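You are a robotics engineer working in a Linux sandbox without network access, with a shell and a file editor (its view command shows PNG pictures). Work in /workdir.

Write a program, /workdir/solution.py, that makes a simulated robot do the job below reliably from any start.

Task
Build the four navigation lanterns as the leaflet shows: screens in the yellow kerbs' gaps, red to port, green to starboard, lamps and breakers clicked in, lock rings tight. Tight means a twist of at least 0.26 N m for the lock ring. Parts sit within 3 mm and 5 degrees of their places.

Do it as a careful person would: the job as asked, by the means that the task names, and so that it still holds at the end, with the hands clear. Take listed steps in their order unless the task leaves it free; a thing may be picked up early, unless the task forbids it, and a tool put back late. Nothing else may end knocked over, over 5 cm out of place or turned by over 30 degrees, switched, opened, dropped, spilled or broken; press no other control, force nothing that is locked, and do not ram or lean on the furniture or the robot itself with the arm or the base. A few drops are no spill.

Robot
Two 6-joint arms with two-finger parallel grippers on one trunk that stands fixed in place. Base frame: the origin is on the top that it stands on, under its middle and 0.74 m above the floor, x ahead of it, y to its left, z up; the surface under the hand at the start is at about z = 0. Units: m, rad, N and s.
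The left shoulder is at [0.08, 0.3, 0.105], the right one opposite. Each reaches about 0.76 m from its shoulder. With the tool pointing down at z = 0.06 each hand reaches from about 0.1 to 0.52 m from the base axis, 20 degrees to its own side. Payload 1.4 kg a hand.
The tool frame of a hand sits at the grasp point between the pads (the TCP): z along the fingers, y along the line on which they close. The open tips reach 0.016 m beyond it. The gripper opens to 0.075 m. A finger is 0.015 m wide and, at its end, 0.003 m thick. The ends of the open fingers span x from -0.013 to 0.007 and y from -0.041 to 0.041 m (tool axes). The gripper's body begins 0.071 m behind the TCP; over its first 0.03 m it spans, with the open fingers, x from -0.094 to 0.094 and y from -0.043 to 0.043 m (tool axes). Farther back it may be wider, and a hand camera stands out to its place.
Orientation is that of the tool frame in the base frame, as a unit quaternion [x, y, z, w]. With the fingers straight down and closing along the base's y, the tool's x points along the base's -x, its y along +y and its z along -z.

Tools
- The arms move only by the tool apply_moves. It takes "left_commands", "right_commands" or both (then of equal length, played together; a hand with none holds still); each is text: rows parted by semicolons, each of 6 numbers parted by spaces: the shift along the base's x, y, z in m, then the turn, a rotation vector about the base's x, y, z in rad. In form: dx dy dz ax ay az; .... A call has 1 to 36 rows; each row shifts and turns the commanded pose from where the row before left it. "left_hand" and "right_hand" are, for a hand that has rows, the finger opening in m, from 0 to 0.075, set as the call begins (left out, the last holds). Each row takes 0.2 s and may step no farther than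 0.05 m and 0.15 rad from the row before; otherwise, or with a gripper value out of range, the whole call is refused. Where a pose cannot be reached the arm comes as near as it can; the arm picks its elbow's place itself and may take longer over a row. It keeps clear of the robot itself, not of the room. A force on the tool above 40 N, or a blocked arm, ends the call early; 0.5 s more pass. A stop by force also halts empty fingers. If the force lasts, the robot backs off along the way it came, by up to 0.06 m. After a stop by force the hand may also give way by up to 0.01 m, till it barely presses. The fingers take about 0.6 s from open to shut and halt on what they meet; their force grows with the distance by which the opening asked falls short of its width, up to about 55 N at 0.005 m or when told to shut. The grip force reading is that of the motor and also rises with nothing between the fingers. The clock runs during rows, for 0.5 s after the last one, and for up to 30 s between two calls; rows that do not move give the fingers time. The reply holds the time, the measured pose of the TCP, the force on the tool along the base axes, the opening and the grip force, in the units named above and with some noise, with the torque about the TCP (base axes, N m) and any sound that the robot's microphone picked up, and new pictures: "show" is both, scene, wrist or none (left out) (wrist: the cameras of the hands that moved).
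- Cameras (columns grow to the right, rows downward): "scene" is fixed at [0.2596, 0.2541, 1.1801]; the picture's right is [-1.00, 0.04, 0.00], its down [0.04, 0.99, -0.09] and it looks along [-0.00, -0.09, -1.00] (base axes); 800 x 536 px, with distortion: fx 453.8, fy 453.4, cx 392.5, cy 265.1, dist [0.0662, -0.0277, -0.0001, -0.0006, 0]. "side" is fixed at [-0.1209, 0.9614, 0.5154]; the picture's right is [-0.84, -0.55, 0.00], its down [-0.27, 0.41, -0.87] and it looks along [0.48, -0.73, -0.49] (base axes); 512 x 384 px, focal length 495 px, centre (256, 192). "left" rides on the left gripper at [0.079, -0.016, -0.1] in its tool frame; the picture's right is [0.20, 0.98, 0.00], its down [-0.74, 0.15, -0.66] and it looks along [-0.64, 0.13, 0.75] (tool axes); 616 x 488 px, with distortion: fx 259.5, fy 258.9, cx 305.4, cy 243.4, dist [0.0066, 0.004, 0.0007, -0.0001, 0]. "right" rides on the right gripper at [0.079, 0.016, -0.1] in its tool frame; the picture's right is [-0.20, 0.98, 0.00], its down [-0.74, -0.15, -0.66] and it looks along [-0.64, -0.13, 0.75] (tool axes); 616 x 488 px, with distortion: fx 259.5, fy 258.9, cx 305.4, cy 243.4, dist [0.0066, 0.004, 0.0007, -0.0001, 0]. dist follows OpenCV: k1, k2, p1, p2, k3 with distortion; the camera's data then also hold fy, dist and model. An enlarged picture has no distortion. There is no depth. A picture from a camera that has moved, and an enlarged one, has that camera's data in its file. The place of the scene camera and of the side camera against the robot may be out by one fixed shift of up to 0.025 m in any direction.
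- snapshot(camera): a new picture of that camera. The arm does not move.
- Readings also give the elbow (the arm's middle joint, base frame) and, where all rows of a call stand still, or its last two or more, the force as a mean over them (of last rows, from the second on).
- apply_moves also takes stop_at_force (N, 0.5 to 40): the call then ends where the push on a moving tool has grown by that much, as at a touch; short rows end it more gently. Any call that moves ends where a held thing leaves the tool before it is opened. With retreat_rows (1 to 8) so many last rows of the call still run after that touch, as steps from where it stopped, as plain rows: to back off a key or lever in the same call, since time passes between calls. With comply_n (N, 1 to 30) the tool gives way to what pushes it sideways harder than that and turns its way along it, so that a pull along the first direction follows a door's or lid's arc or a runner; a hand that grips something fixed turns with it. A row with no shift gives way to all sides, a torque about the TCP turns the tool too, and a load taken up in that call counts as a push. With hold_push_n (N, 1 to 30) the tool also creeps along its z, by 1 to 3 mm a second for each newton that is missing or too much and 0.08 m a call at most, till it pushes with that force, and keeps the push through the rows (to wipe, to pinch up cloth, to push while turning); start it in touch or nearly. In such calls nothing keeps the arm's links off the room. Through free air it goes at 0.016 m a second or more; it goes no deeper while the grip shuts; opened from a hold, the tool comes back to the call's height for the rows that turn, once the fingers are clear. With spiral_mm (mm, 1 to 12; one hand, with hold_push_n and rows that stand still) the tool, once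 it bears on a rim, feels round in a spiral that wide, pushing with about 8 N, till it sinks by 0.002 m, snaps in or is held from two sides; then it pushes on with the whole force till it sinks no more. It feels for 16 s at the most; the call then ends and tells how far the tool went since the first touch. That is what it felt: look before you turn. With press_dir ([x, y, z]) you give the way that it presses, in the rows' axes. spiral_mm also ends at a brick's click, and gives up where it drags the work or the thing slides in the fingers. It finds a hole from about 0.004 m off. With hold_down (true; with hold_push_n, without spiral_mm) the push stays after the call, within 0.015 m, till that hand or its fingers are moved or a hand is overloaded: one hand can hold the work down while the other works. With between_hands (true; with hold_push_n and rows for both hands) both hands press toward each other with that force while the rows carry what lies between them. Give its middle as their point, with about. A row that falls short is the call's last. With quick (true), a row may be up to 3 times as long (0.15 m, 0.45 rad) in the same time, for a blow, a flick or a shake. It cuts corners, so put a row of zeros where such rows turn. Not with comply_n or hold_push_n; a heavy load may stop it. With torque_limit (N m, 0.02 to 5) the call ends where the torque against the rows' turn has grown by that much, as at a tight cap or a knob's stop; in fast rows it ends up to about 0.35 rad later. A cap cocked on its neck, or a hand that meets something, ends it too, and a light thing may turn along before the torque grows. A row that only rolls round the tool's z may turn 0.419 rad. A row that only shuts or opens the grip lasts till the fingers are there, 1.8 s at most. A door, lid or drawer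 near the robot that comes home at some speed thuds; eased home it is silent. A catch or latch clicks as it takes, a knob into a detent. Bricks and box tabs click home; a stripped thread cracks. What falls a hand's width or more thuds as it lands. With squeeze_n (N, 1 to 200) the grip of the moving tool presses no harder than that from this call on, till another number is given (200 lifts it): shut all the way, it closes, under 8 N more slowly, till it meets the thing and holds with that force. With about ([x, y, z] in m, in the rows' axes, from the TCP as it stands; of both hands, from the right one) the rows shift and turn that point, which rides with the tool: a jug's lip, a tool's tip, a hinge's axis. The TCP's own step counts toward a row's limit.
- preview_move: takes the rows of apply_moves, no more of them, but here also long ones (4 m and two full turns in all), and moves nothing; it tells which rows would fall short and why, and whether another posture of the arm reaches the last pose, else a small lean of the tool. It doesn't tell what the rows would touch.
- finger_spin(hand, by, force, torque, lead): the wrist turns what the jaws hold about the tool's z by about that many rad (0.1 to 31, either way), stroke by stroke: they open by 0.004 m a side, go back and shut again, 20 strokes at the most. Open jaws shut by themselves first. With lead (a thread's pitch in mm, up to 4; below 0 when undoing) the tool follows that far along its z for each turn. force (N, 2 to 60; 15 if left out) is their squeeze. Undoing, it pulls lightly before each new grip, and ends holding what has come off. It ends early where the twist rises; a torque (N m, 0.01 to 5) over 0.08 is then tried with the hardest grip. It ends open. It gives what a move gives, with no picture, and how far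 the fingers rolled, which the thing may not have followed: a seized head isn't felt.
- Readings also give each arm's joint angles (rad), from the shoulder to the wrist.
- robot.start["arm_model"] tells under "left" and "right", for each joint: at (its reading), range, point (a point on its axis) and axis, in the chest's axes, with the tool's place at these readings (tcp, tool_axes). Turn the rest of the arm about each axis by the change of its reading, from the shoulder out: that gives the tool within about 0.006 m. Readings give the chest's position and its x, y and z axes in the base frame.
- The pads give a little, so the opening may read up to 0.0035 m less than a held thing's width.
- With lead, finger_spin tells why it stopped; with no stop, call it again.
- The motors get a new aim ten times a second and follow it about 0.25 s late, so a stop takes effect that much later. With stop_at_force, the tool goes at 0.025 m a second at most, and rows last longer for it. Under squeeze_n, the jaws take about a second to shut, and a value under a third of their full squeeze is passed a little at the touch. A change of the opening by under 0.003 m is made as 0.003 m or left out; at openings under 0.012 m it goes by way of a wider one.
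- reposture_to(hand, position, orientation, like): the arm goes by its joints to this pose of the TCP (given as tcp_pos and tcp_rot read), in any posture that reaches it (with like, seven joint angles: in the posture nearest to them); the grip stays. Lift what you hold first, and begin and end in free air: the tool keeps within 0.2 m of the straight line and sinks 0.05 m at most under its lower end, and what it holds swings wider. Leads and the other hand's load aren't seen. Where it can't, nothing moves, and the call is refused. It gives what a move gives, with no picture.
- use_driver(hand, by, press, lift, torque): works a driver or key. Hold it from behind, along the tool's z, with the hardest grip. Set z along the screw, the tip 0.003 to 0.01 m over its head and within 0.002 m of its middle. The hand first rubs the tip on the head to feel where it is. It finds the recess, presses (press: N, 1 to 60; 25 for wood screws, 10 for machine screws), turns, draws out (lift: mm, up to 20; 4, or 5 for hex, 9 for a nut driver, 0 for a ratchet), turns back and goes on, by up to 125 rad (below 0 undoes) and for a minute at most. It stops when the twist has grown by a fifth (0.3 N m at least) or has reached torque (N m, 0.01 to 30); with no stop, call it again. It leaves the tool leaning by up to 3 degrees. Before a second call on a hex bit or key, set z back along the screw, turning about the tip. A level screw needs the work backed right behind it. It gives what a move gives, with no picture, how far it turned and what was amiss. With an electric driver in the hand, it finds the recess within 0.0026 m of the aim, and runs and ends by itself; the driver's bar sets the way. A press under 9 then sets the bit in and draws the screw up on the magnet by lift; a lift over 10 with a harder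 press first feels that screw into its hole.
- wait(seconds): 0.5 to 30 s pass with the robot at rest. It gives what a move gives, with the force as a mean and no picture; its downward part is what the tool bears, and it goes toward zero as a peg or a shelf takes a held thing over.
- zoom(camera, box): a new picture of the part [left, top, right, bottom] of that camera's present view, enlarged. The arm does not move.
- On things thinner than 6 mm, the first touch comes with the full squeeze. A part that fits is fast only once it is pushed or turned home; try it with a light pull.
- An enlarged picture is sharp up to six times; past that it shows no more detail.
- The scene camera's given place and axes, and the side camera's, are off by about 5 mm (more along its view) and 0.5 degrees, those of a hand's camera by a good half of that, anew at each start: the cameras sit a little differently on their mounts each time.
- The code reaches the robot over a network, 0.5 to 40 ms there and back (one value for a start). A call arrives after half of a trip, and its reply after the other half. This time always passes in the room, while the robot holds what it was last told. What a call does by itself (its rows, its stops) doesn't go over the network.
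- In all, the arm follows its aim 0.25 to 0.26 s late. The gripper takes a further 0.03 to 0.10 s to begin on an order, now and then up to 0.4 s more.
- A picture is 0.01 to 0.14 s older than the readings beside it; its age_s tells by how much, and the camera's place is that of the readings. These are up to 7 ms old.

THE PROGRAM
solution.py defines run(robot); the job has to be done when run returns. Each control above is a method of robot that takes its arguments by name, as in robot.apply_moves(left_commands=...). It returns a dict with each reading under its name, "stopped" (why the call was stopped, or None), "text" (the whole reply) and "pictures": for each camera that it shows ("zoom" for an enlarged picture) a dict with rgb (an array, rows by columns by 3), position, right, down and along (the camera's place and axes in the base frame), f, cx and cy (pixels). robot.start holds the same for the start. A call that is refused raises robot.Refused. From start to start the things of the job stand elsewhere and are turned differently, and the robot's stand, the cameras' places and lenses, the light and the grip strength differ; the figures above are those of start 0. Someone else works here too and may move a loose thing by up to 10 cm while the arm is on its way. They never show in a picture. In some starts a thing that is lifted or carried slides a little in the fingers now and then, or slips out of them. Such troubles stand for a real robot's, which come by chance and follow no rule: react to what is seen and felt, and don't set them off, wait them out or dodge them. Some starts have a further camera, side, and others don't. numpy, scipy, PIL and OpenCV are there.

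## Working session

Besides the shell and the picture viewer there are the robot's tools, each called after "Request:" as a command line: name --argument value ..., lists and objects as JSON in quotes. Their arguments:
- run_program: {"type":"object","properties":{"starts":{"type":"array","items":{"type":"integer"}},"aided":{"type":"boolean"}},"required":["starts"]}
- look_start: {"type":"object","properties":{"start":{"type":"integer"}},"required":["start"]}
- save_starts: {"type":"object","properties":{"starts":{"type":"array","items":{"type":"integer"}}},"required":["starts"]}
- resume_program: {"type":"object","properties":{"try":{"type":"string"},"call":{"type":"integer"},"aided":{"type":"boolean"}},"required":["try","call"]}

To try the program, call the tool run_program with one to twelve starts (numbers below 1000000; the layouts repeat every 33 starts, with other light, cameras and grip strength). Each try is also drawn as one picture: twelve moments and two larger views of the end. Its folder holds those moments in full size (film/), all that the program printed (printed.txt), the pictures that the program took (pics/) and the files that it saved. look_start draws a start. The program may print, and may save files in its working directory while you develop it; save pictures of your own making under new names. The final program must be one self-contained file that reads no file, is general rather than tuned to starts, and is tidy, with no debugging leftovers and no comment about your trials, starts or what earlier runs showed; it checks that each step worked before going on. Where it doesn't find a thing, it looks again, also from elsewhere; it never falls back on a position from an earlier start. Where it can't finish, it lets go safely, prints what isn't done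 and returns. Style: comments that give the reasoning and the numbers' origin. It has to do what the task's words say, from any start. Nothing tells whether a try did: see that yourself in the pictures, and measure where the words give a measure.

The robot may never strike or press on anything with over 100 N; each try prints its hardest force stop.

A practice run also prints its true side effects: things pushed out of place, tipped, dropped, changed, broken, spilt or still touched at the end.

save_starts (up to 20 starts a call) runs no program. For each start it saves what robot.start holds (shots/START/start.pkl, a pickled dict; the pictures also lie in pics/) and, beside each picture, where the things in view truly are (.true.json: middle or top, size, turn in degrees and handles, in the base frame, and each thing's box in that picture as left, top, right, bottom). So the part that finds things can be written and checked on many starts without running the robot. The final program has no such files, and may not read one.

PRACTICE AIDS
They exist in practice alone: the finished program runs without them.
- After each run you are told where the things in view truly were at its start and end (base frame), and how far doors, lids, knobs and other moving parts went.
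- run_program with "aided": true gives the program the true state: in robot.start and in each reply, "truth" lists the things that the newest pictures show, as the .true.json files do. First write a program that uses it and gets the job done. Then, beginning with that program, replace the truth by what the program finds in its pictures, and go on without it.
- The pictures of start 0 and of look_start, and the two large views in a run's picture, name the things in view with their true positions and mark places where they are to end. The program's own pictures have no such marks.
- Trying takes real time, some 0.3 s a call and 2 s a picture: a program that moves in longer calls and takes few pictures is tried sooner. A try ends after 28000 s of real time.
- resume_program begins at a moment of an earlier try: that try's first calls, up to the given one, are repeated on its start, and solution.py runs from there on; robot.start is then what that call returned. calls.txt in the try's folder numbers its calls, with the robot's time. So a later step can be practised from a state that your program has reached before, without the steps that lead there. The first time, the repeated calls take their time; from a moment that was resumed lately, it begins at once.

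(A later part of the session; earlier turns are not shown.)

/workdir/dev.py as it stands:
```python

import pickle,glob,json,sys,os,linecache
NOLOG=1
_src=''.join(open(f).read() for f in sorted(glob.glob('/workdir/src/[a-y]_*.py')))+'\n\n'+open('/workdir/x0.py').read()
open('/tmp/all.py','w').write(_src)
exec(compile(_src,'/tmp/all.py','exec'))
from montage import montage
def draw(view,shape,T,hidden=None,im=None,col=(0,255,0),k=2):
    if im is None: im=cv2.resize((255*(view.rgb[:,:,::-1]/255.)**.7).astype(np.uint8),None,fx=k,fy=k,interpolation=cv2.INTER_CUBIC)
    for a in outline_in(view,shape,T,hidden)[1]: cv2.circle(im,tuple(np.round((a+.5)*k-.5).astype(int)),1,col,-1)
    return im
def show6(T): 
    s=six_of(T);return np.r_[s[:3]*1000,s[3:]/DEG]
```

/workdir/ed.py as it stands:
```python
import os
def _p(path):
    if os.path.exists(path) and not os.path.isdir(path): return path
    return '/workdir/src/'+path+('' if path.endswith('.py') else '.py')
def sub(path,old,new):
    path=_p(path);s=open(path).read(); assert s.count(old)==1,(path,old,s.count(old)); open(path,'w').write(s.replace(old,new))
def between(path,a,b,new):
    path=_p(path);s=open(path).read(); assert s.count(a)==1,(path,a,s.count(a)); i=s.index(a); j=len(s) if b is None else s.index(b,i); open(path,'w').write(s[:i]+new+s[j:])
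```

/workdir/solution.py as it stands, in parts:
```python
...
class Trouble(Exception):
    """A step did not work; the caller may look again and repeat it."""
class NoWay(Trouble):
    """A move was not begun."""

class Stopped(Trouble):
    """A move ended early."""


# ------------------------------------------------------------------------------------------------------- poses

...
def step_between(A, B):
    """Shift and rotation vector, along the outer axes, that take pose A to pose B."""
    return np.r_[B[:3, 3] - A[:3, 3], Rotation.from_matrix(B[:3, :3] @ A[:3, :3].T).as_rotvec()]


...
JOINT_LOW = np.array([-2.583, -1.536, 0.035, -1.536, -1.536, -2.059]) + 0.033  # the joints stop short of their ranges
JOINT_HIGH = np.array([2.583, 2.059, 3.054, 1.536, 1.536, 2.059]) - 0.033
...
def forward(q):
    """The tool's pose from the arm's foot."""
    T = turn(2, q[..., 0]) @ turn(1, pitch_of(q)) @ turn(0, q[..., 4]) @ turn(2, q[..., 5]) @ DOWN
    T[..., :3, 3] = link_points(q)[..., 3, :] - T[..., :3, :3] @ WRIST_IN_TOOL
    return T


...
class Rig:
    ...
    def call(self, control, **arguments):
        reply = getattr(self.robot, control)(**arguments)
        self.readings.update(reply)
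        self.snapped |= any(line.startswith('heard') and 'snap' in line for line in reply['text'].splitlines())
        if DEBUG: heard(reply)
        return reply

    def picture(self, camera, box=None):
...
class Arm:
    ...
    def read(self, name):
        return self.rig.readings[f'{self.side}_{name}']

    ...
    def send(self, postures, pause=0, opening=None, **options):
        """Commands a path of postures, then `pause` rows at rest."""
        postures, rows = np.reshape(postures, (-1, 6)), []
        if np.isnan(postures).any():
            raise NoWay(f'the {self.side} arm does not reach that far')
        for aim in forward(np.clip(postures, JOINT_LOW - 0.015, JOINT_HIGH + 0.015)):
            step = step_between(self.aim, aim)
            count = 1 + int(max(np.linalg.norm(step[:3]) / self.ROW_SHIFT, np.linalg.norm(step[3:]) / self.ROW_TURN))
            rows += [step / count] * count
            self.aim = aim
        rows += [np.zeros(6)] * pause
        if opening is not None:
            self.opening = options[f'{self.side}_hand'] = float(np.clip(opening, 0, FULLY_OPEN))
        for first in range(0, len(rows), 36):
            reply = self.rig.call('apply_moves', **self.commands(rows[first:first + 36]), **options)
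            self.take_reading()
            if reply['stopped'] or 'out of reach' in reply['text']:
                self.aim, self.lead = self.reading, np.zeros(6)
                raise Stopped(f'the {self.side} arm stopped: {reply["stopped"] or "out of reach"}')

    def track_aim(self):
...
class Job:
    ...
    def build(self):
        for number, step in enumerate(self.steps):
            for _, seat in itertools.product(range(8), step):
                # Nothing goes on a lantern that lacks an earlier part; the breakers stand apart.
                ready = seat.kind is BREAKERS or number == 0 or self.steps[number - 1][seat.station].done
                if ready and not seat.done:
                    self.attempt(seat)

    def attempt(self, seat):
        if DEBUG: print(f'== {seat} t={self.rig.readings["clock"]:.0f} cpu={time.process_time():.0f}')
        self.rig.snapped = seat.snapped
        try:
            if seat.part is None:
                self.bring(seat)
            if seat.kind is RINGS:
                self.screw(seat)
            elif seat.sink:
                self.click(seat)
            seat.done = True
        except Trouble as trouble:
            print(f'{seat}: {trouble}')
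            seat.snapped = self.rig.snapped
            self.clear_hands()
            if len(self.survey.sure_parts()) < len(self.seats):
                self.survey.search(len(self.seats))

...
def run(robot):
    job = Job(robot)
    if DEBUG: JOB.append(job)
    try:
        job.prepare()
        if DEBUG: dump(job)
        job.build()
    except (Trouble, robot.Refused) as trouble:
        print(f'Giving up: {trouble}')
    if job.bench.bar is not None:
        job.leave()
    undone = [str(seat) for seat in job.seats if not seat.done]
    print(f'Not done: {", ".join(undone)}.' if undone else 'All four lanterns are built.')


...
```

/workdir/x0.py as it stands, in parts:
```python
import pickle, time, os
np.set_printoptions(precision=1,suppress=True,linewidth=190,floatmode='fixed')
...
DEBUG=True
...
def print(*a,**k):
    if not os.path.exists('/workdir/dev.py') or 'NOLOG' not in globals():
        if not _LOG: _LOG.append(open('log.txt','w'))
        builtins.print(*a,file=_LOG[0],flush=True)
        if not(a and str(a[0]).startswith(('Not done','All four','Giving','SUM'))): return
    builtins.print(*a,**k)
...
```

```bash
cd /workdir && sed -n 140,200p src/a_base.py; cat src/b_vision.py
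```

```text
def wrist_motor(q):
    """The middle of the tilt joint's motor, a block of 30 mm radius that stands out from the wrist centre."""
    outward = (turn(2, q[..., 0]) @ turn(1, pitch_of(q)))[..., :3, 0]
    return link_points(q)[..., 3, :] + 0.062 * outward


def forward(q):
    """The tool's pose from the arm's foot."""
    T = turn(2, q[..., 0]) @ turn(1, pitch_of(q)) @ turn(0, q[..., 4]) @ turn(2, q[..., 5]) @ DOWN
    T[..., :3, 3] = link_points(q)[..., 3, :] - T[..., :3, :3] @ WRIST_IN_TOOL
    return T


def arm_plane_joints(out, up, pitch):
    """The three pitch joints, elbow up, for a wrist centre at (out, up); NaN where the arm is too short."""
    out, up = out - SHOULDER_OUT + WRIST_LINK * np.sin(pitch), up - SHOULDER_UP + WRIST_LINK * np.cos(pitch)
    span = np.hypot(out, up)
    most = UPPER_ARM + FOREARM - 1e-6  # noise may put a stretched arm's reading a little beyond that
    span = np.where((span > 0.03) & (span < most + 5 * MM), np.minimum(span, most), np.nan)
    shoulder = np.arctan2(out, up) - np.arccos((UPPER_ARM ** 2 + span ** 2 - FOREARM ** 2) / (2 * UPPER_ARM * span))
    elbow = np.pi + FOREARM_BEND - np.arccos((UPPER_ARM ** 2 + FOREARM ** 2 - span ** 2) / (2 * UPPER_ARM * FOREARM))
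    return shoulder, elbow, pitch + np.pi - shoulder - elbow


def inverse(T):
    """The joint angles for a tool pose from the arm's foot."""
    wrist = carry(T, WRIST_IN_TOOL)
    yaw = heading_of(wrist)
    M = turn(2, -yaw) @ T @ DOWN
    pitch, roll = np.arctan2(M[..., 0, 2], M[..., 2, 2]), np.arctan2(M[..., 1, 0], M[..., 1, 1])
    in_plane = arm_plane_joints(np.hypot(wrist[..., 0], wrist[..., 1]), wrist[..., 2], pitch)
    return np.stack([yaw, *in_plane, -np.arcsin(np.clip(M[..., 1, 2], -1, 1)), roll], axis=-1)


def slack_of(q):
    """How far (rad) a posture is from the nearest joint limit and from a stretched elbow; below 0 if beyond."""
    slack = np.minimum(q - JOINT_LOW, JOINT_HIGH - q).min(axis=-1)
    return np.nan_to_num(np.minimum(slack, (q[..., 2] - FOREARM_BEND - 0.3) / 3), nan=-1.0)


def sag_levers(q):
    """How far (m, level) the weight beyond each joint hangs out from it; the links sag in proportion."""
    in_plane = q * [0, 1, 1, 1, 1, 1]
    shoulder, elbow, knuckle, _ = np.moveaxis(link_points(in_plane)[..., 0], -1, 0)
    out, aside, _ = np.moveaxis(carry(forward(in_plane), [-0.035, 0.0, -0.11]), -1, 0)
    return np.stack([0 * out, knuckle - shoulder, out - elbow, out - knuckle, -aside * np.cos(pitch_of(q)), 0 * out],
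                    axis=-1)


def joint_distance(a, b):
    """A measure (rad) of how far the tool turns and travels between two postures."""
    change = b - a
    return max(np.linalg.norm([change[0], change[1:4].sum(), change[4], change[5]]), 1.5 * np.abs(change[:3]).max())


def joint_path(postures, pace):
    """Postures about `pace` apart along straight lines through the given ones."""
    legs = [np.linspace(a, b, 2 + int(joint_distance(a, b) / pace))[1:] for a, b in zip(postures, postures[1:])]
    return np.vstack([postures[0], *legs])


# -------------------------------------------------------------------------------------------------- wire models

def segment(a, b, spacing):
    a, b = np.array(a, float), np.array(b, float)
    count = max(2, int(np.linalg.norm(b - a) / spacing))
    share = (np.arange(count)[:, None] + 1) / (count + 1)
    return a + (b - a) * share, np.tile(unit(b - a), (count, 1))


def arc(radius, z, spacing, first=0.0, last=2 * np.pi):
    count = max(3, int(radius * (last - first) / spacing))
    a = first + (last - first) * (np.arange(count) + 0.5) / count
    return np.c_[radius * np.cos(a), radius * np.sin(a), np.full(count, z)], np.c_[-np.sin(a), np.cos(a), 0 * a]


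def rectangle(x0, x1, y0, y1, z, spacing):
    corners = [(x0, y0, z), (x1, y0, z), (x1, y1, z), (x0, y1, z)]
    return joined([segment(corners[i], corners[(i + 1) % 4], spacing) for i in range(4)])


def joined(edges):
    return tuple(np.concatenate(column) for column in zip(*edges))


class Tube:
    """A tube round the z axis (sizes in mm), or the piece of one within `half` degrees of the x axis."""

    def __init__(self, inner, outer, bottom, top, half=180.0, rims='bt'):
        self.inner, self.outer, self.bottom, self.top = inner * MM, outer * MM, bottom * MM, top * MM
        self.half, self.rims = half * DEG, rims

    def contains(self, P, margin):
        r = np.hypot(P[..., 0], P[..., 1])
        inside = (r < self.outer + margin) & (P[..., 2] > self.bottom - margin) & (P[..., 2] < self.top + margin)
        if self.inner:
            inside &= r > self.inner - margin
        if self.half < np.pi:
            inside &= np.abs(np.arctan2(P[..., 1], P[..., 0])) < self.half + margin / self.outer
        return inside

    def edges(self, eye, spacing):
        radii = [self.outer, self.inner] if self.inner else [self.outer]
        heights = [z for z, rim in ((self.bottom, 'b'), (self.top, 't')) if rim in self.rims]
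        found = [arc(r, z, spacing, -self.half, self.half) for r in radii for z in heights]
        uprights = []
        if np.hypot(eye[0], eye[1]) > self.outer:
            spread = np.arccos(self.outer / np.hypot(eye[0], eye[1]))
            uprights = [(self.outer, a) for a in wrap(heading_of(eye) + np.array([-spread, spread]))
                        if abs(a) <= self.half]
        if self.half < np.pi:
            uprights += list(itertools.product(radii, (-self.half, self.half)))
            for a, z in itertools.product((-self.half, self.half), heights):
                found.append(segment(*[(r * np.cos(a), r * np.sin(a), z) for r in radii], spacing))
        for r, a in uprights:
            found.append(segment(*[(r * np.cos(a), r * np.sin(a), z) for z in (self.bottom, self.top)], spacing))
        return found

    def hull(self):
        rim = arc(self.outer, 0, self.outer / 3, -self.half, self.half)[0]
        if self.half < np.pi:
            ends = itertools.product((self.inner, self.outer), (-self.half, self.half))
            rim = np.vstack([rim, *((r * np.cos(a), r * np.sin(a), 0) for r, a in ends)])
        return np.vstack([rim + z * UP for z in (self.bottom, self.top)])

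    def pieces(self):
        """Convex pieces that make up the solid, each given by its corners."""
        if not self.inner:
            return self.hull()[None]
        cuts = np.linspace(-self.half, self.half, 2 + int(self.half / (12 * DEG)))
        return np.array([[(r * np.cos(a), r * np.sin(a), z) for a in pair for r in (self.inner, self.outer)
                          for z in (self.bottom, self.top)] for pair in zip(cuts, cuts[1:])])


class Block:
    """A box centred on the z axis, its edges rounded off (sizes in mm)."""

    def __init__(self, depth, width, bottom, top, rounding=0.0):
        self.x, self.y, self.bottom, self.top = depth / 2 * MM, width / 2 * MM, bottom * MM, top * MM
        self.middle = np.array([0, 0, self.bottom + self.top]) / 2
        self.rounding = rounding * MM
        self.core = np.array([self.x, self.y, (self.top - self.bottom) / 2]) - self.rounding

    def contains(self, P, margin):
        beyond = np.abs(P - self.middle) - self.core
        depth = np.linalg.norm(np.maximum(beyond, 0), axis=-1) + np.minimum(beyond.max(axis=-1), 0)
        return depth < self.rounding + margin

    def edges(self, eye, spacing):
        found = []
        for along, signs in itertools.product(np.eye(3), itertools.product((-1, 1), repeat=2)):
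            corner = np.insert(signs, along.argmax(), 0)
            at = self.middle + corner * self.core
            grazing = unit(np.cross(along, eye - at))  # an outline runs where the line of sight grazes the rounding
            outward = next((n for n in (grazing, -grazing) if (n * corner >= 0).all()), unit(corner))
            found.append(segment(*(at + self.rounding * outward + end * along * self.core for end in (-1, 1)), spacing))
        return found

    def hull(self):
        return np.array(list(itertools.product((-self.x, self.x), (-self.y, self.y), (self.bottom, self.top))))

    def pieces(self):
        return self.hull()[None]


def sight_lines(P, eye, reach):
    """Points along the lines of sight from P toward the eye, closest together near P."""
    steps = np.linspace(0.15, 1, 24) ** 2 * reach
    return P[:, None] + unit(eye - P)[:, None] * steps[None, :, None]


class Shape:
    """A rigid thing made of tubes and blocks. Its origin is the middle of its underside, z is its axis."""

    def __init__(self, *solids):
        self.solids = solids
        self.hull = np.vstack([solid.hull() for solid in solids])
        self.height = self.hull[:, 2].max()
        self.middle = (self.hull.min(axis=0) + self.hull.max(axis=0)) / 2
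        self.radius = np.hypot(self.hull[:, 0], self.hull[:, 1]).max()

    def contains(self, P, margin):
        return np.any([solid.contains(P, margin) for solid in self.solids], axis=0)

    def wires(self, eye):
        """Points and tangents of the edges seen from `eye`, and the colour step across them (None: any)."""
        P, T = joined([edge for solid in self.solids for edge in solid.edges(eye, 1.6 * MM)])
        seen = ~self.contains(sight_lines(P, eye, 0.06), -0.15 * MM).any(axis=1)
        return P[seen], T[seen], None


# ----------------------------------------------------------------------------------------------------- pictures

class View:
    """One picture with its camera's pose (x right, y down, z along the view)."""

    def __init__(self, picture, camera='scene'):
        self.camera, self.rgb = camera, np.asarray(picture['rgb'])
        self.size = np.array(self.rgb.shape[1::-1])
        self.pose = shift(*picture['position'])
        axes = np.array([picture['right'], picture['down'], picture['along']]).T
        self.pose[:3, :3] = Rotation.from_matrix(axes).as_matrix()
        self.focal = np.array([picture['f'], picture.get('fy') or picture['f']])
        self.centre = np.array([picture['cx'], picture['cy']]) - 0.5  # cx, cy count from the picture's corner
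        self.dist = picture.get('dist')
        self.covered = np.zeros(self.rgb.shape[:2], np.uint8)
        self._smooth = {}

    def pixels(self):
        return np.stack(np.meshgrid(*map(np.arange, self.size)), axis=-1)

    def project(self, P):
        C = (np.asarray(P) - self.pose[:3, 3]) @ self.pose[:3, :3]
        depth = np.maximum(C[..., 2], 1e-3)
        x, y = np.clip(C[..., 0] / depth, -50, 50), np.clip(C[..., 1] / depth, -50, 50)
        if self.dist is not None:
            k1, k2, p1, p2, k3 = self.dist
            r2 = np.minimum(x * x + y * y, 2.5)  # the polynomial holds only as far out as the picture's corners
            gain = 1 + r2 * (k1 + r2 * (k2 + r2 * k3))
            x, y = (x * gain + 2 * p1 * x * y + p2 * (r2 + 2 * x * x),
                    y * gain + 2 * p2 * x * y + p1 * (r2 + 2 * y * y))
        return np.stack([x, y], axis=-1) * self.focal + self.centre

    def on_level(self, pixels, z=0.0):
        """Where some pixels' lines of sight meet a level; distortion is left out, as only whole scene views have much."""
        rays = np.insert((pixels - self.centre) / self.focal, 2, 1, axis=-1) @ self.pose[:3, :3].T
        return self.pose[:3, 3] + rays * (z - self.pose[2, 3]) / np.minimum(rays[..., 2:], -1e-3)

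    def shows(self, pixels, border=3):
        inside = ((pixels > border) & (pixels < self.size - 1 - border)).all(axis=-1)
        at = np.clip(np.round(pixels), 0, self.size - 1).astype(int)
        return inside & (self.covered[at[..., 1], at[..., 0]] == 0)

    def cover(self, points, margin=2):
        """Marks the outline of a convex thing as hiding whatever lies behind it."""
        outline = cv2.convexHull(np.round(self.project(points)).astype(np.int32))
        cv2.fillConvexPoly(self.covered, outline, 1)
        cv2.polylines(self.covered, [outline], True, 1, 2 * margin)

    def cover_balls(self, centres, radius):
        """Marks the convex thing that some balls span, as far as it lies ahead of the camera."""
        ball = unit(np.array([p for p in itertools.product((-1, 0, 1), repeat=3) if any(p)]))
        points = (np.array(centres)[:, None] + np.reshape(radius, (-1, 1, 1)) * ball).reshape(-1, 3)
        ahead = carry(inv(self.pose), points)[:, 2] > 0.02
        if ahead.any():
            self.cover(points[ahead], 1)

    def enlarged(self, power):
        """The same view with `power` times the pixels each way and without distortion."""
        large = View({'rgb': np.zeros((*self.size[::-1] * power, 3), np.uint8), 'position': self.pose[:3, 3],
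                      **dict(zip(('right', 'down', 'along'), self.pose[:3, :3].T)), 'f': self.focal[0] * power,
                      'cx': (self.centre[0] + 0.5) * power, 'cy': (self.centre[1] + 0.5) * power})
        rays = (self.pixels() - self.centre) / self.focal[0]
        source = self.project(carry(self.pose, np.insert(rays, 2, 1, axis=-1))).astype(np.float32)
        large.rgb = self.sample(cv2.resize(source, tuple(large.size)), 0.3).astype(np.uint8)
        return large

    def paste(self, piece):
        """Pastes in an enlarged picture from the same camera, brought to this one's exposure; gives its place."""
        scale = self.focal / piece.focal
        M = np.c_[np.diag(scale), self.centre - scale * piece.centre]
        inside = cv2.warpAffine(np.ones(piece.rgb.shape[:2], np.uint8), M, tuple(self.size), flags=cv2.INTER_NEAREST) > 0
        colours = cv2.warpAffine(piece.rgb, M, tuple(self.size), borderMode=cv2.BORDER_REPLICATE)[inside]
        gain = np.median((self.rgb[inside] + 1.0) / (colours + 1.0), axis=0)
        self.rgb[inside] = np.minimum(colours * gain, 255)
        return inside

    def smooth(self, blur):
        if blur not in self._smooth:
            self._smooth[blur] = cv2.GaussianBlur(self.rgb.astype(np.float32), (0, 0), blur)
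        return self._smooth[blur]

    def sample(self, pixels, blur=1.0):
        """Colours at a two-dimensional array of pixel places."""
        pixels = pixels.astype(np.float32)
        return cv2.remap(self.smooth(blur), pixels[..., 0], pixels[..., 1], cv2.INTER_LINEAR,
                         borderMode=cv2.BORDER_REPLICATE)

    def scale_at(self, point):
        """Pixels to the metre at a point."""
        return self.focal[0] / max((point - self.pose[:3, 3]) @ self.pose[:3, 2], 0.02)


def outline_in(view, shape, T, hidden=None):
    """A shape's visible edge points: in its own frame, as pixels, their normals in the picture, colour steps."""
    P, tangents, steps = shape.wires(carry(inv(T), view.pose[:3, 3]))
    W = carry(T, P)
    pixels = view.project(W)
    along = unit(view.project(carry(T, P + 1e-4 * tangents)) - pixels)
    keep = view.shows(pixels)
    if hidden is not None and keep.any():
        keep[keep] = ~hidden(sight_lines(W[keep], view.pose[:3, 3], 0.09)).any(axis=1)
    return P[keep], pixels[keep], np.c_[along[:, 1], -along[:, 0]][keep], None if steps is None else steps[keep]


def edge_strength(change, steps):
    """How strongly a colour change looks like the edge; rows of `change` belong to rows of `steps`."""
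    if steps is None:
        return np.linalg.norm(change, axis=-1)
    return (change * steps[:, None]).sum(axis=-1)


def nearest_edges(view, pixels, normals, steps, reach):
    """For each point, how far along its normal the best edge lies (pixels) and how strong that is."""
    offsets = np.arange(-np.ceil(reach) - 1, np.ceil(reach) + 1.1, 0.5)
    colours = view.sample(pixels[:, None] + normals[:, None] * offsets[None, :, None], 1.0)
    strength = edge_strength(colours[:, 2:] - colours[:, :-2], steps)
    before, here, after = strength[:, :-2], strength[:, 1:-1], strength[:, 2:]
    offsets = offsets[2:-2]
    # A weak edge where the model expects one counts for as much as a strong one at the end of the search.
    merit = np.where((here >= before) & (here >= after), np.maximum(here, 0), 0) ** 0.5 / (1 + (offsets / reach) ** 2)
    best = merit.argmax(axis=1)
    row = np.arange(len(pixels))
    a, b, c = before[row, best], here[row, best], after[row, best]
    found = merit[row, best] > 0
    return offsets[best] + found * 0.25 * (a - c) / np.minimum(a - 2 * b + c, -1e-6), np.where(found, b, 0)


class Fit:
    """A fitted pose, the share of the model's edges found in the pictures, and how well each axis is known."""

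    def __init__(self, pose, support, count=0, information=None):
        self.pose, self.support, self.count, self.information = pose, support, count, information


def fit_pose(views, shape, start, frame, sigma, reaches, hidden=None, expected=None):
    """Moves a shape from `start` until its edges lie on the pictures' edges.

    The pose is expected within `sigma` (three shifts, three turns, along and about the axes of `frame`) of
    `expected`. `reaches` are the search distances of the successive passes in metres at the shape.
    """
    expected = start if expected is None else expected
    local = inv(frame) @ expected
    x = six_of(inv(frame) @ start @ inv(local))
    stiffness = np.diag(np.asarray(sigma, float) ** -2)
    support, count, information = 0.0, 0, np.zeros((6, 6))
    for reach in reaches:
        T = frame @ pose_of(x) @ local
        rows, gaps, weights, widths, limits = [], [], [], [], []
        for view in views:
            P, pixels, normals, steps = outline_in(view, shape, T, hidden)
            if len(P) < 5:
                continue
            W = carry(T, P)
            scale = view.scale_at(np.median(W, axis=0))
            span = float(np.clip(reach * scale, 2.0, 40.0))
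            gap, strength = nearest_edges(view, pixels, normals, steps, span)
            moves = [frame @ pose_of(x + 1e-5 * axis) @ local for axis in np.eye(6)]
            rows.append(np.array([((view.project(carry(M, P)) - pixels) * normals).sum(axis=1) / 1e-5
                                  for M in moves]).T)
            gaps.append(gap)
            weights.append(np.clip((strength - 1.5) / 5, 0, 1))  # grain alone gives steps of about 1.5 grey levels
            widths.append(np.full(len(P), max(span / 4, 0.5)))
            limits.append(np.full(len(P), max(0.3 * MM * scale, 1.2)))
        if not rows:
            return Fit(T, 0.0, 0, information)
        J, gap, weight, width = (np.concatenate(column) for column in (rows, gaps, weights, widths))
        dx = np.zeros(6)
        for _ in range(6):
            # Neighbouring points err alike, so each counts as if it were good to 1.5 pixels only.
            w = weight / (1 + ((gap - J @ dx) / width) ** 2) / 1.5 ** 2
            information = J.T * w @ J
            dx = np.linalg.solve(information + stiffness, J.T * w @ gap - stiffness @ x)
        x = x + dx
        count = len(gap)
        support = float(np.mean(np.minimum(2 * weight, 1) * (np.abs(gap - J @ dx) < np.concatenate(limits))))
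    return Fit(frame @ pose_of(x) @ local, support, count, information)


def shift_scores(view, shape, T, span, hidden=None):
    """Slides a shape's outline over the picture by up to `span` pixels; gives the shifts and how well each fits."""
    P, pixels, normals, steps = outline_in(view, shape, T, hidden)
    if len(P) < 10:
        return np.zeros((1, 2)), np.zeros(1)
    stride = float(np.clip(np.round(span / 10), 1, 3))
    pick = np.linspace(0, len(P) - 1, min(len(P), 160 if span < 50 else 400)).astype(int)
    pixels, normals, steps = pixels[pick], normals[pick], None if steps is None else steps[pick]
    line = np.arange(-int(span / stride), int(span / stride) + 1) * stride
    slides = np.array([s for s in itertools.product(line, line) if np.hypot(*s) <= span + 1])
    at = pixels[:, None] + slides[None]
    across = normals[:, None] * stride
    strength = edge_strength(view.sample(at + across, stride) - view.sample(at - across, stride), steps)
    return slides, (strength / (np.abs(strength) + 15)).mean(axis=0)  # saturates: many edges beat a few bright ones


def best_shift(view, shape, T, reach, hidden=None):
    """The best score and pixel shift of a shape's outline within `reach` (m)."""
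    slides, scores = shift_scores(view, shape, T, min(reach * view.scale_at(T[:3, 3]), 100), hidden)
    return float(scores.max()), slides[scores.argmax()]


def likely_shifts(view, shape, T, span, count):
    """The best few pixel shifts of a shape's outline that lie well apart."""
    slides, scores = shift_scores(view, shape, T, span)
    for _ in range(count):
        best = slides[scores.argmax()]
        scores[np.linalg.norm(slides - best, axis=1) < span / 5] = -np.inf
        yield best


def slid(view, T, pixels, point, level=True):
    """The pose T shifted so that `point` moves by `pixels` in the picture: level, or else square to the view."""
    axes = np.eye(3)[:2] if level else view.pose[:3, :2].T
    J = np.array([view.project(point + 1e-3 * axis) - view.project(point) for axis in axes]).T / 1e-3
    return shift(*(np.linalg.solve(J, pixels) @ axes)) @ T



CLOSE_REACHES = np.array([3, 2, 1, 0.6, 0.5]) * MM
GOOD_FIT, POOR_FIT = 0.7, 0.46  # in a close view a right fit mostly finds 0.8 of the edges, a wrong one under 0.4


def fit_closely(view, shape, start, frame, sigma, hidden, expected):
    """Fits a part in a close view. A far search may take a strong edge for a weak one, so a short one is made too."""
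    return max((fit_pose([view], shape, start, frame, sigma, reaches, hidden, expected)
                for reaches in (CLOSE_REACHES, [0.5 * MM] * 3)), key=lambda fit: fit.support)


def fit_resting(view, shape, expected, turns, hidden):
    """Finds a resting part within 12 mm of where it is expected, trying some turns about the vertical."""
    middle = shift(*carry(expected, shape.middle))
    tries = [middle @ turn(2, angle) @ inv(middle) @ expected for angle in turns]
    _, pixels, T = max(((*best_shift(view, shape, T, 12 * MM, hidden), T) for T in tries), key=lambda one: one[0])
    T, fits = slid(view, T, pixels, middle[:3, 3]), []
    for farther in np.array([0, -5, 5]) * MM:  # away from the bar, the hand's height may be a few millimetres off
        start = shift(*farther * unit(middle[:3, 3] - view.pose[:3, 3])) @ T
        fits.append(fit_closely(view, shape, start, shift(*carry(T, shape.middle)),
                                [5 * MM, 5 * MM, 1.5 * MM, 0.3 * DEG, 0.3 * DEG, 10 * DEG], hidden, T))
        if fits[-1].support > GOOD_FIT:
            break
    return max(fits, key=lambda fit: fit.support)


def search_resting(view, shape, poses, hidden):
    """Finds a part that rests within 30 mm of one of many poses."""
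    tries = sorted(((*best_shift(view, shape, T, 30 * MM, hidden), T) for T in poses), key=lambda one: -one[0])
    return max((fit_resting(view, shape, slid(view, T, pixels, carry(T, shape.middle)), (0,), hidden)
                for _, pixels, T in tries[:8]), key=lambda fit: fit.support)
```

```bash
cd /workdir && cat > e203.py <<'EOF'
from ed import *
sub('d_arm', """        reply = getattr(self.robot, control)(**arguments)
        self.readings.update(reply)
""", """        try:
            reply = getattr(self.robot, control)(**arguments)
        except self.robot.Refused as refusal:
            raise NoWay(f'the robot refused a call: {refusal}') from refusal
        self.readings.update(reply)
""")
sub('d_arm', """        for aim in forward(np.clip(postures, JOINT_LOW - 0.015, JOINT_HIGH + 0.015)):
            step = step_between(self.aim, aim)
            count = 1 + int(max(np.linalg.norm(step[:3]) / self.ROW_SHIFT, np.linalg.norm(step[3:]) / self.ROW_TURN))
            rows += [step / count] * count
            self.aim = aim
""", """        aims = [self.aim, *forward(np.clip(postures, JOINT_LOW - 0.015, JOINT_HIGH + 0.015))]
        for step in map(step_between, aims, aims[1:]):
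            count = 1 + int(max(np.linalg.norm(step[:3]) / self.ROW_SHIFT, np.linalg.norm(step[3:]) / self.ROW_TURN))
            rows += [step / count] * count
""")
sub('d_arm', """                raise Stopped(f'the {self.side} arm stopped: {reply["stopped"] or "out of reach"}')
""", """                raise Trouble(f'the {self.side} arm stopped: {reply["stopped"] or "out of reach"}')
        self.aim = aims[-1]
""")
sub('a_base', '''

class Stopped(Trouble):
    """A move ended early."""
''', '')
sub('i_job', """        for number, step in enumerate(self.steps):
            for _, seat in itertools.product(range(8), step):
""", """        \"\"\"Works through the steps, and once more for what is left over: by then the bench is emptier.\"\"\"
        for number, step in [*enumerate(self.steps)] * 2:
            for _, seat in itertools.product(range(6), step):
""")
sub('i_job', """        except Trouble as trouble:
            print(f'{seat}: {trouble}')
""", """        except (Trouble, ValueError) as trouble:  # the latter where a picture or a posture defies the geometry
            if DEBUG and not isinstance(trouble, Trouble): print('SUM', traceback.format_exc())
            print(f'{seat}: {trouble}')
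""")
sub('i_job', "    except (Trouble, robot.Refused) as trouble:\n", "    except (Trouble, ValueError) as trouble:\n")
sub('i_job', "        print(f'Giving up: {trouble}')\n", "        if DEBUG: print('SUM', traceback.format_exc())\n        print(f'Giving up: {trouble}')\n")
EOF
grep -n "Stopped" src/*; PYTHONPATH=. python e203.py; sed -i 's/^import pickle, time, os/import pickle, time, os, traceback/' x0.py
cat > final.py <<'EOF'
import glob,re,sys
src=''.join(open(f).read() for f in sorted(glob.glob('/workdir/src/[a-y]_*.py')))
src=''.join(l for l in src.splitlines(True) if not re.match(r'\s*if DEBUG\b',l))
assert 'DEBUG' not in src
out=sys.argv[1] if len(sys.argv)>1 else '/workdir/solution.py'
open(out,'w').write(src);compile(src,out,'exec')
for i,l in enumerate(src.split('\n')):
    if len(l)>120: print(i+1,len(l),l.strip())
print(len(src.split('\n')),'lines')
EOF
python final.py tmp/final.py; python -m pyflakes tmp/final.py 2>&1 | head
```

```text
src/a_base.py:30:class Stopped(Trouble):
src/d_arm.py:208:                raise Stopped(f'the {self.side} arm stopped: {reply["stopped"] or "out of reach"}')
360 122 """Where some pixels' lines of sight meet a level; distortion is left out, as only whole scene views have much."""
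397 121 inside = cv2.warpAffine(np.ones(piece.rgb.shape[:2], np.uint8), M, tuple(self.size), flags=cv2.INTER_NEAREST) > 0
720 121 return View(self.call('zoom', camera=camera, box=[int(round(edge)) for edge in box])['pictures']['zoom'], camera)
827 121 """Marks the arm in some posture, and its foot plate; the hand's own camera sees none of it but the lower end."""
846 123 self.TIPS, [5 * MM] * 3 + [0.2 * DEG] * 3, np.array([3, 2, 1, 0.5, 0.5]) * MM, expected=np.eye(4))
1072 121 # The more a finger leans, the wider its wedge is at the rim. These keep that to 19 mm, midway in the hollow.
1074 124 np.interp(lean, [-20, -5, 45, 55], [34.5, 31, 31, 33]), lean, 13, 0) for lean in range(-20, 56, 5)]
1075 122 return Kind(name, shape, pinches, (24, 24, 18, 12, 12), np.array([np.eye(4), shift(z=shape.height) @ turn(0, np.pi)]),
1084 121 for skew, height, lean in itertools.product((-42, -32, -23, 23, 32, 42), (22, 34), range(-150, 151, 6))])
1089 123 [resting(LENS, T) for T in (np.eye(4), turn(1, 93.8 * DEG), ON_HEAD)], 20, odd=short_grips(42, (32, 38, 44)))
1205 122 own = upper_arm_distance(centres[:, :-8], (4 * centres[:, -8:-7] - elbow) / 3, elbow, arm.stand()[:3, 3]) - radii[:-8]
1239 137 leaning + (5 * MM / np.maximum(gap, MM / 2)) ** 2 + (not on_bar) * (12 * MM / np.maximum(body_gap, 4 * MM)) ** 2
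1250 124 self.grips = self.costs = self.tools = None  # for each arm and grip: the cost, and the best of the alike tool poses
1254 125 costs = np.array([grip_costs(arm, tools, grips.opening[:, None], self.rise, obstacles, self.on_bar) for arm in arms])
1528 128 fit[fit] = np.minimum(clearance(centres, radii + 0.02, self.obstacles()), robot_gap(arm, centres, radii) - 0.02) > 0.025
1548 123 """Fits the camera's place on the hand to four views of the fingertips, and the arm's model to eight of the bar."""
1558 128 fit = self.search_bar(view) if len(arm.sightings) < 3 else self.fit_bar(view, self.bar, 10 * MM, (8, 5, 3, 2, 1, 1))
1782 129 *(Prism(self.bench.bar @ shift(y=side * (SIDE_Y + 0.5)), 1.5, 0.5, 0, -1, 2) for side in (-1, 1)),
1783 121 Prism(self.leaflet @ shift(0.1), 0.104, LEAFLET.y + 5 * MM, 0, -0.01, LEAFLET.top + 0.01)]
1792 123 view.cover_balls(carry(trunk_of(self.arms[0]), points), radius)  # the mast's foot, the mast and the head on it
2022 125 upright, lying = ([rest for rest in kind.rests if low < rest[2, 2] <= high] for low, high in ((0.9, 1), (-0.9, 0.9)))
2030 122 relays += [Place(spot @ spin @ rest, LOOK_RISE).rate(kind, grips, self.arms, obstacles) for spin in spins]
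2193 124 there = Place(shift(*way[-1]) @ part.pose, LOOK_RISE).rate(RINGS, RINGS.grips, self.arms, obstacles).costs.min()
2274 123 any(self.bench.has_room(arm, q) and self.bench.try_swing(arm, q) for q in map(arm.turned_out, (1.0, 0.8, 0.6)))
2414 121 aside = (foot - pose[:3, 3]) @ arm.tool()[:3, 1]  # across the camera's line of sight, where a picture tells most
2423 123 aside = slid(view, part.pose, best_shift(view, part.shape, part.pose, 5 * MM, hidden)[1], part.middle(), False)
2441 121 turned = [*top @ SPINS @ DOWN, *top @ SPINS @ turn(1, 15 * DEG) @ DOWN, *top @ SPINS @ turn(1, -15 * DEG) @ DOWN]
2445 124 costs = (grip_costs(arm, tools, 4 * MM, 0.02, self.bench.obstacles(seat.part), True) + 2 * (arm is not seat.arm)
2561 lines
python3.13: No module named pyflakes
```

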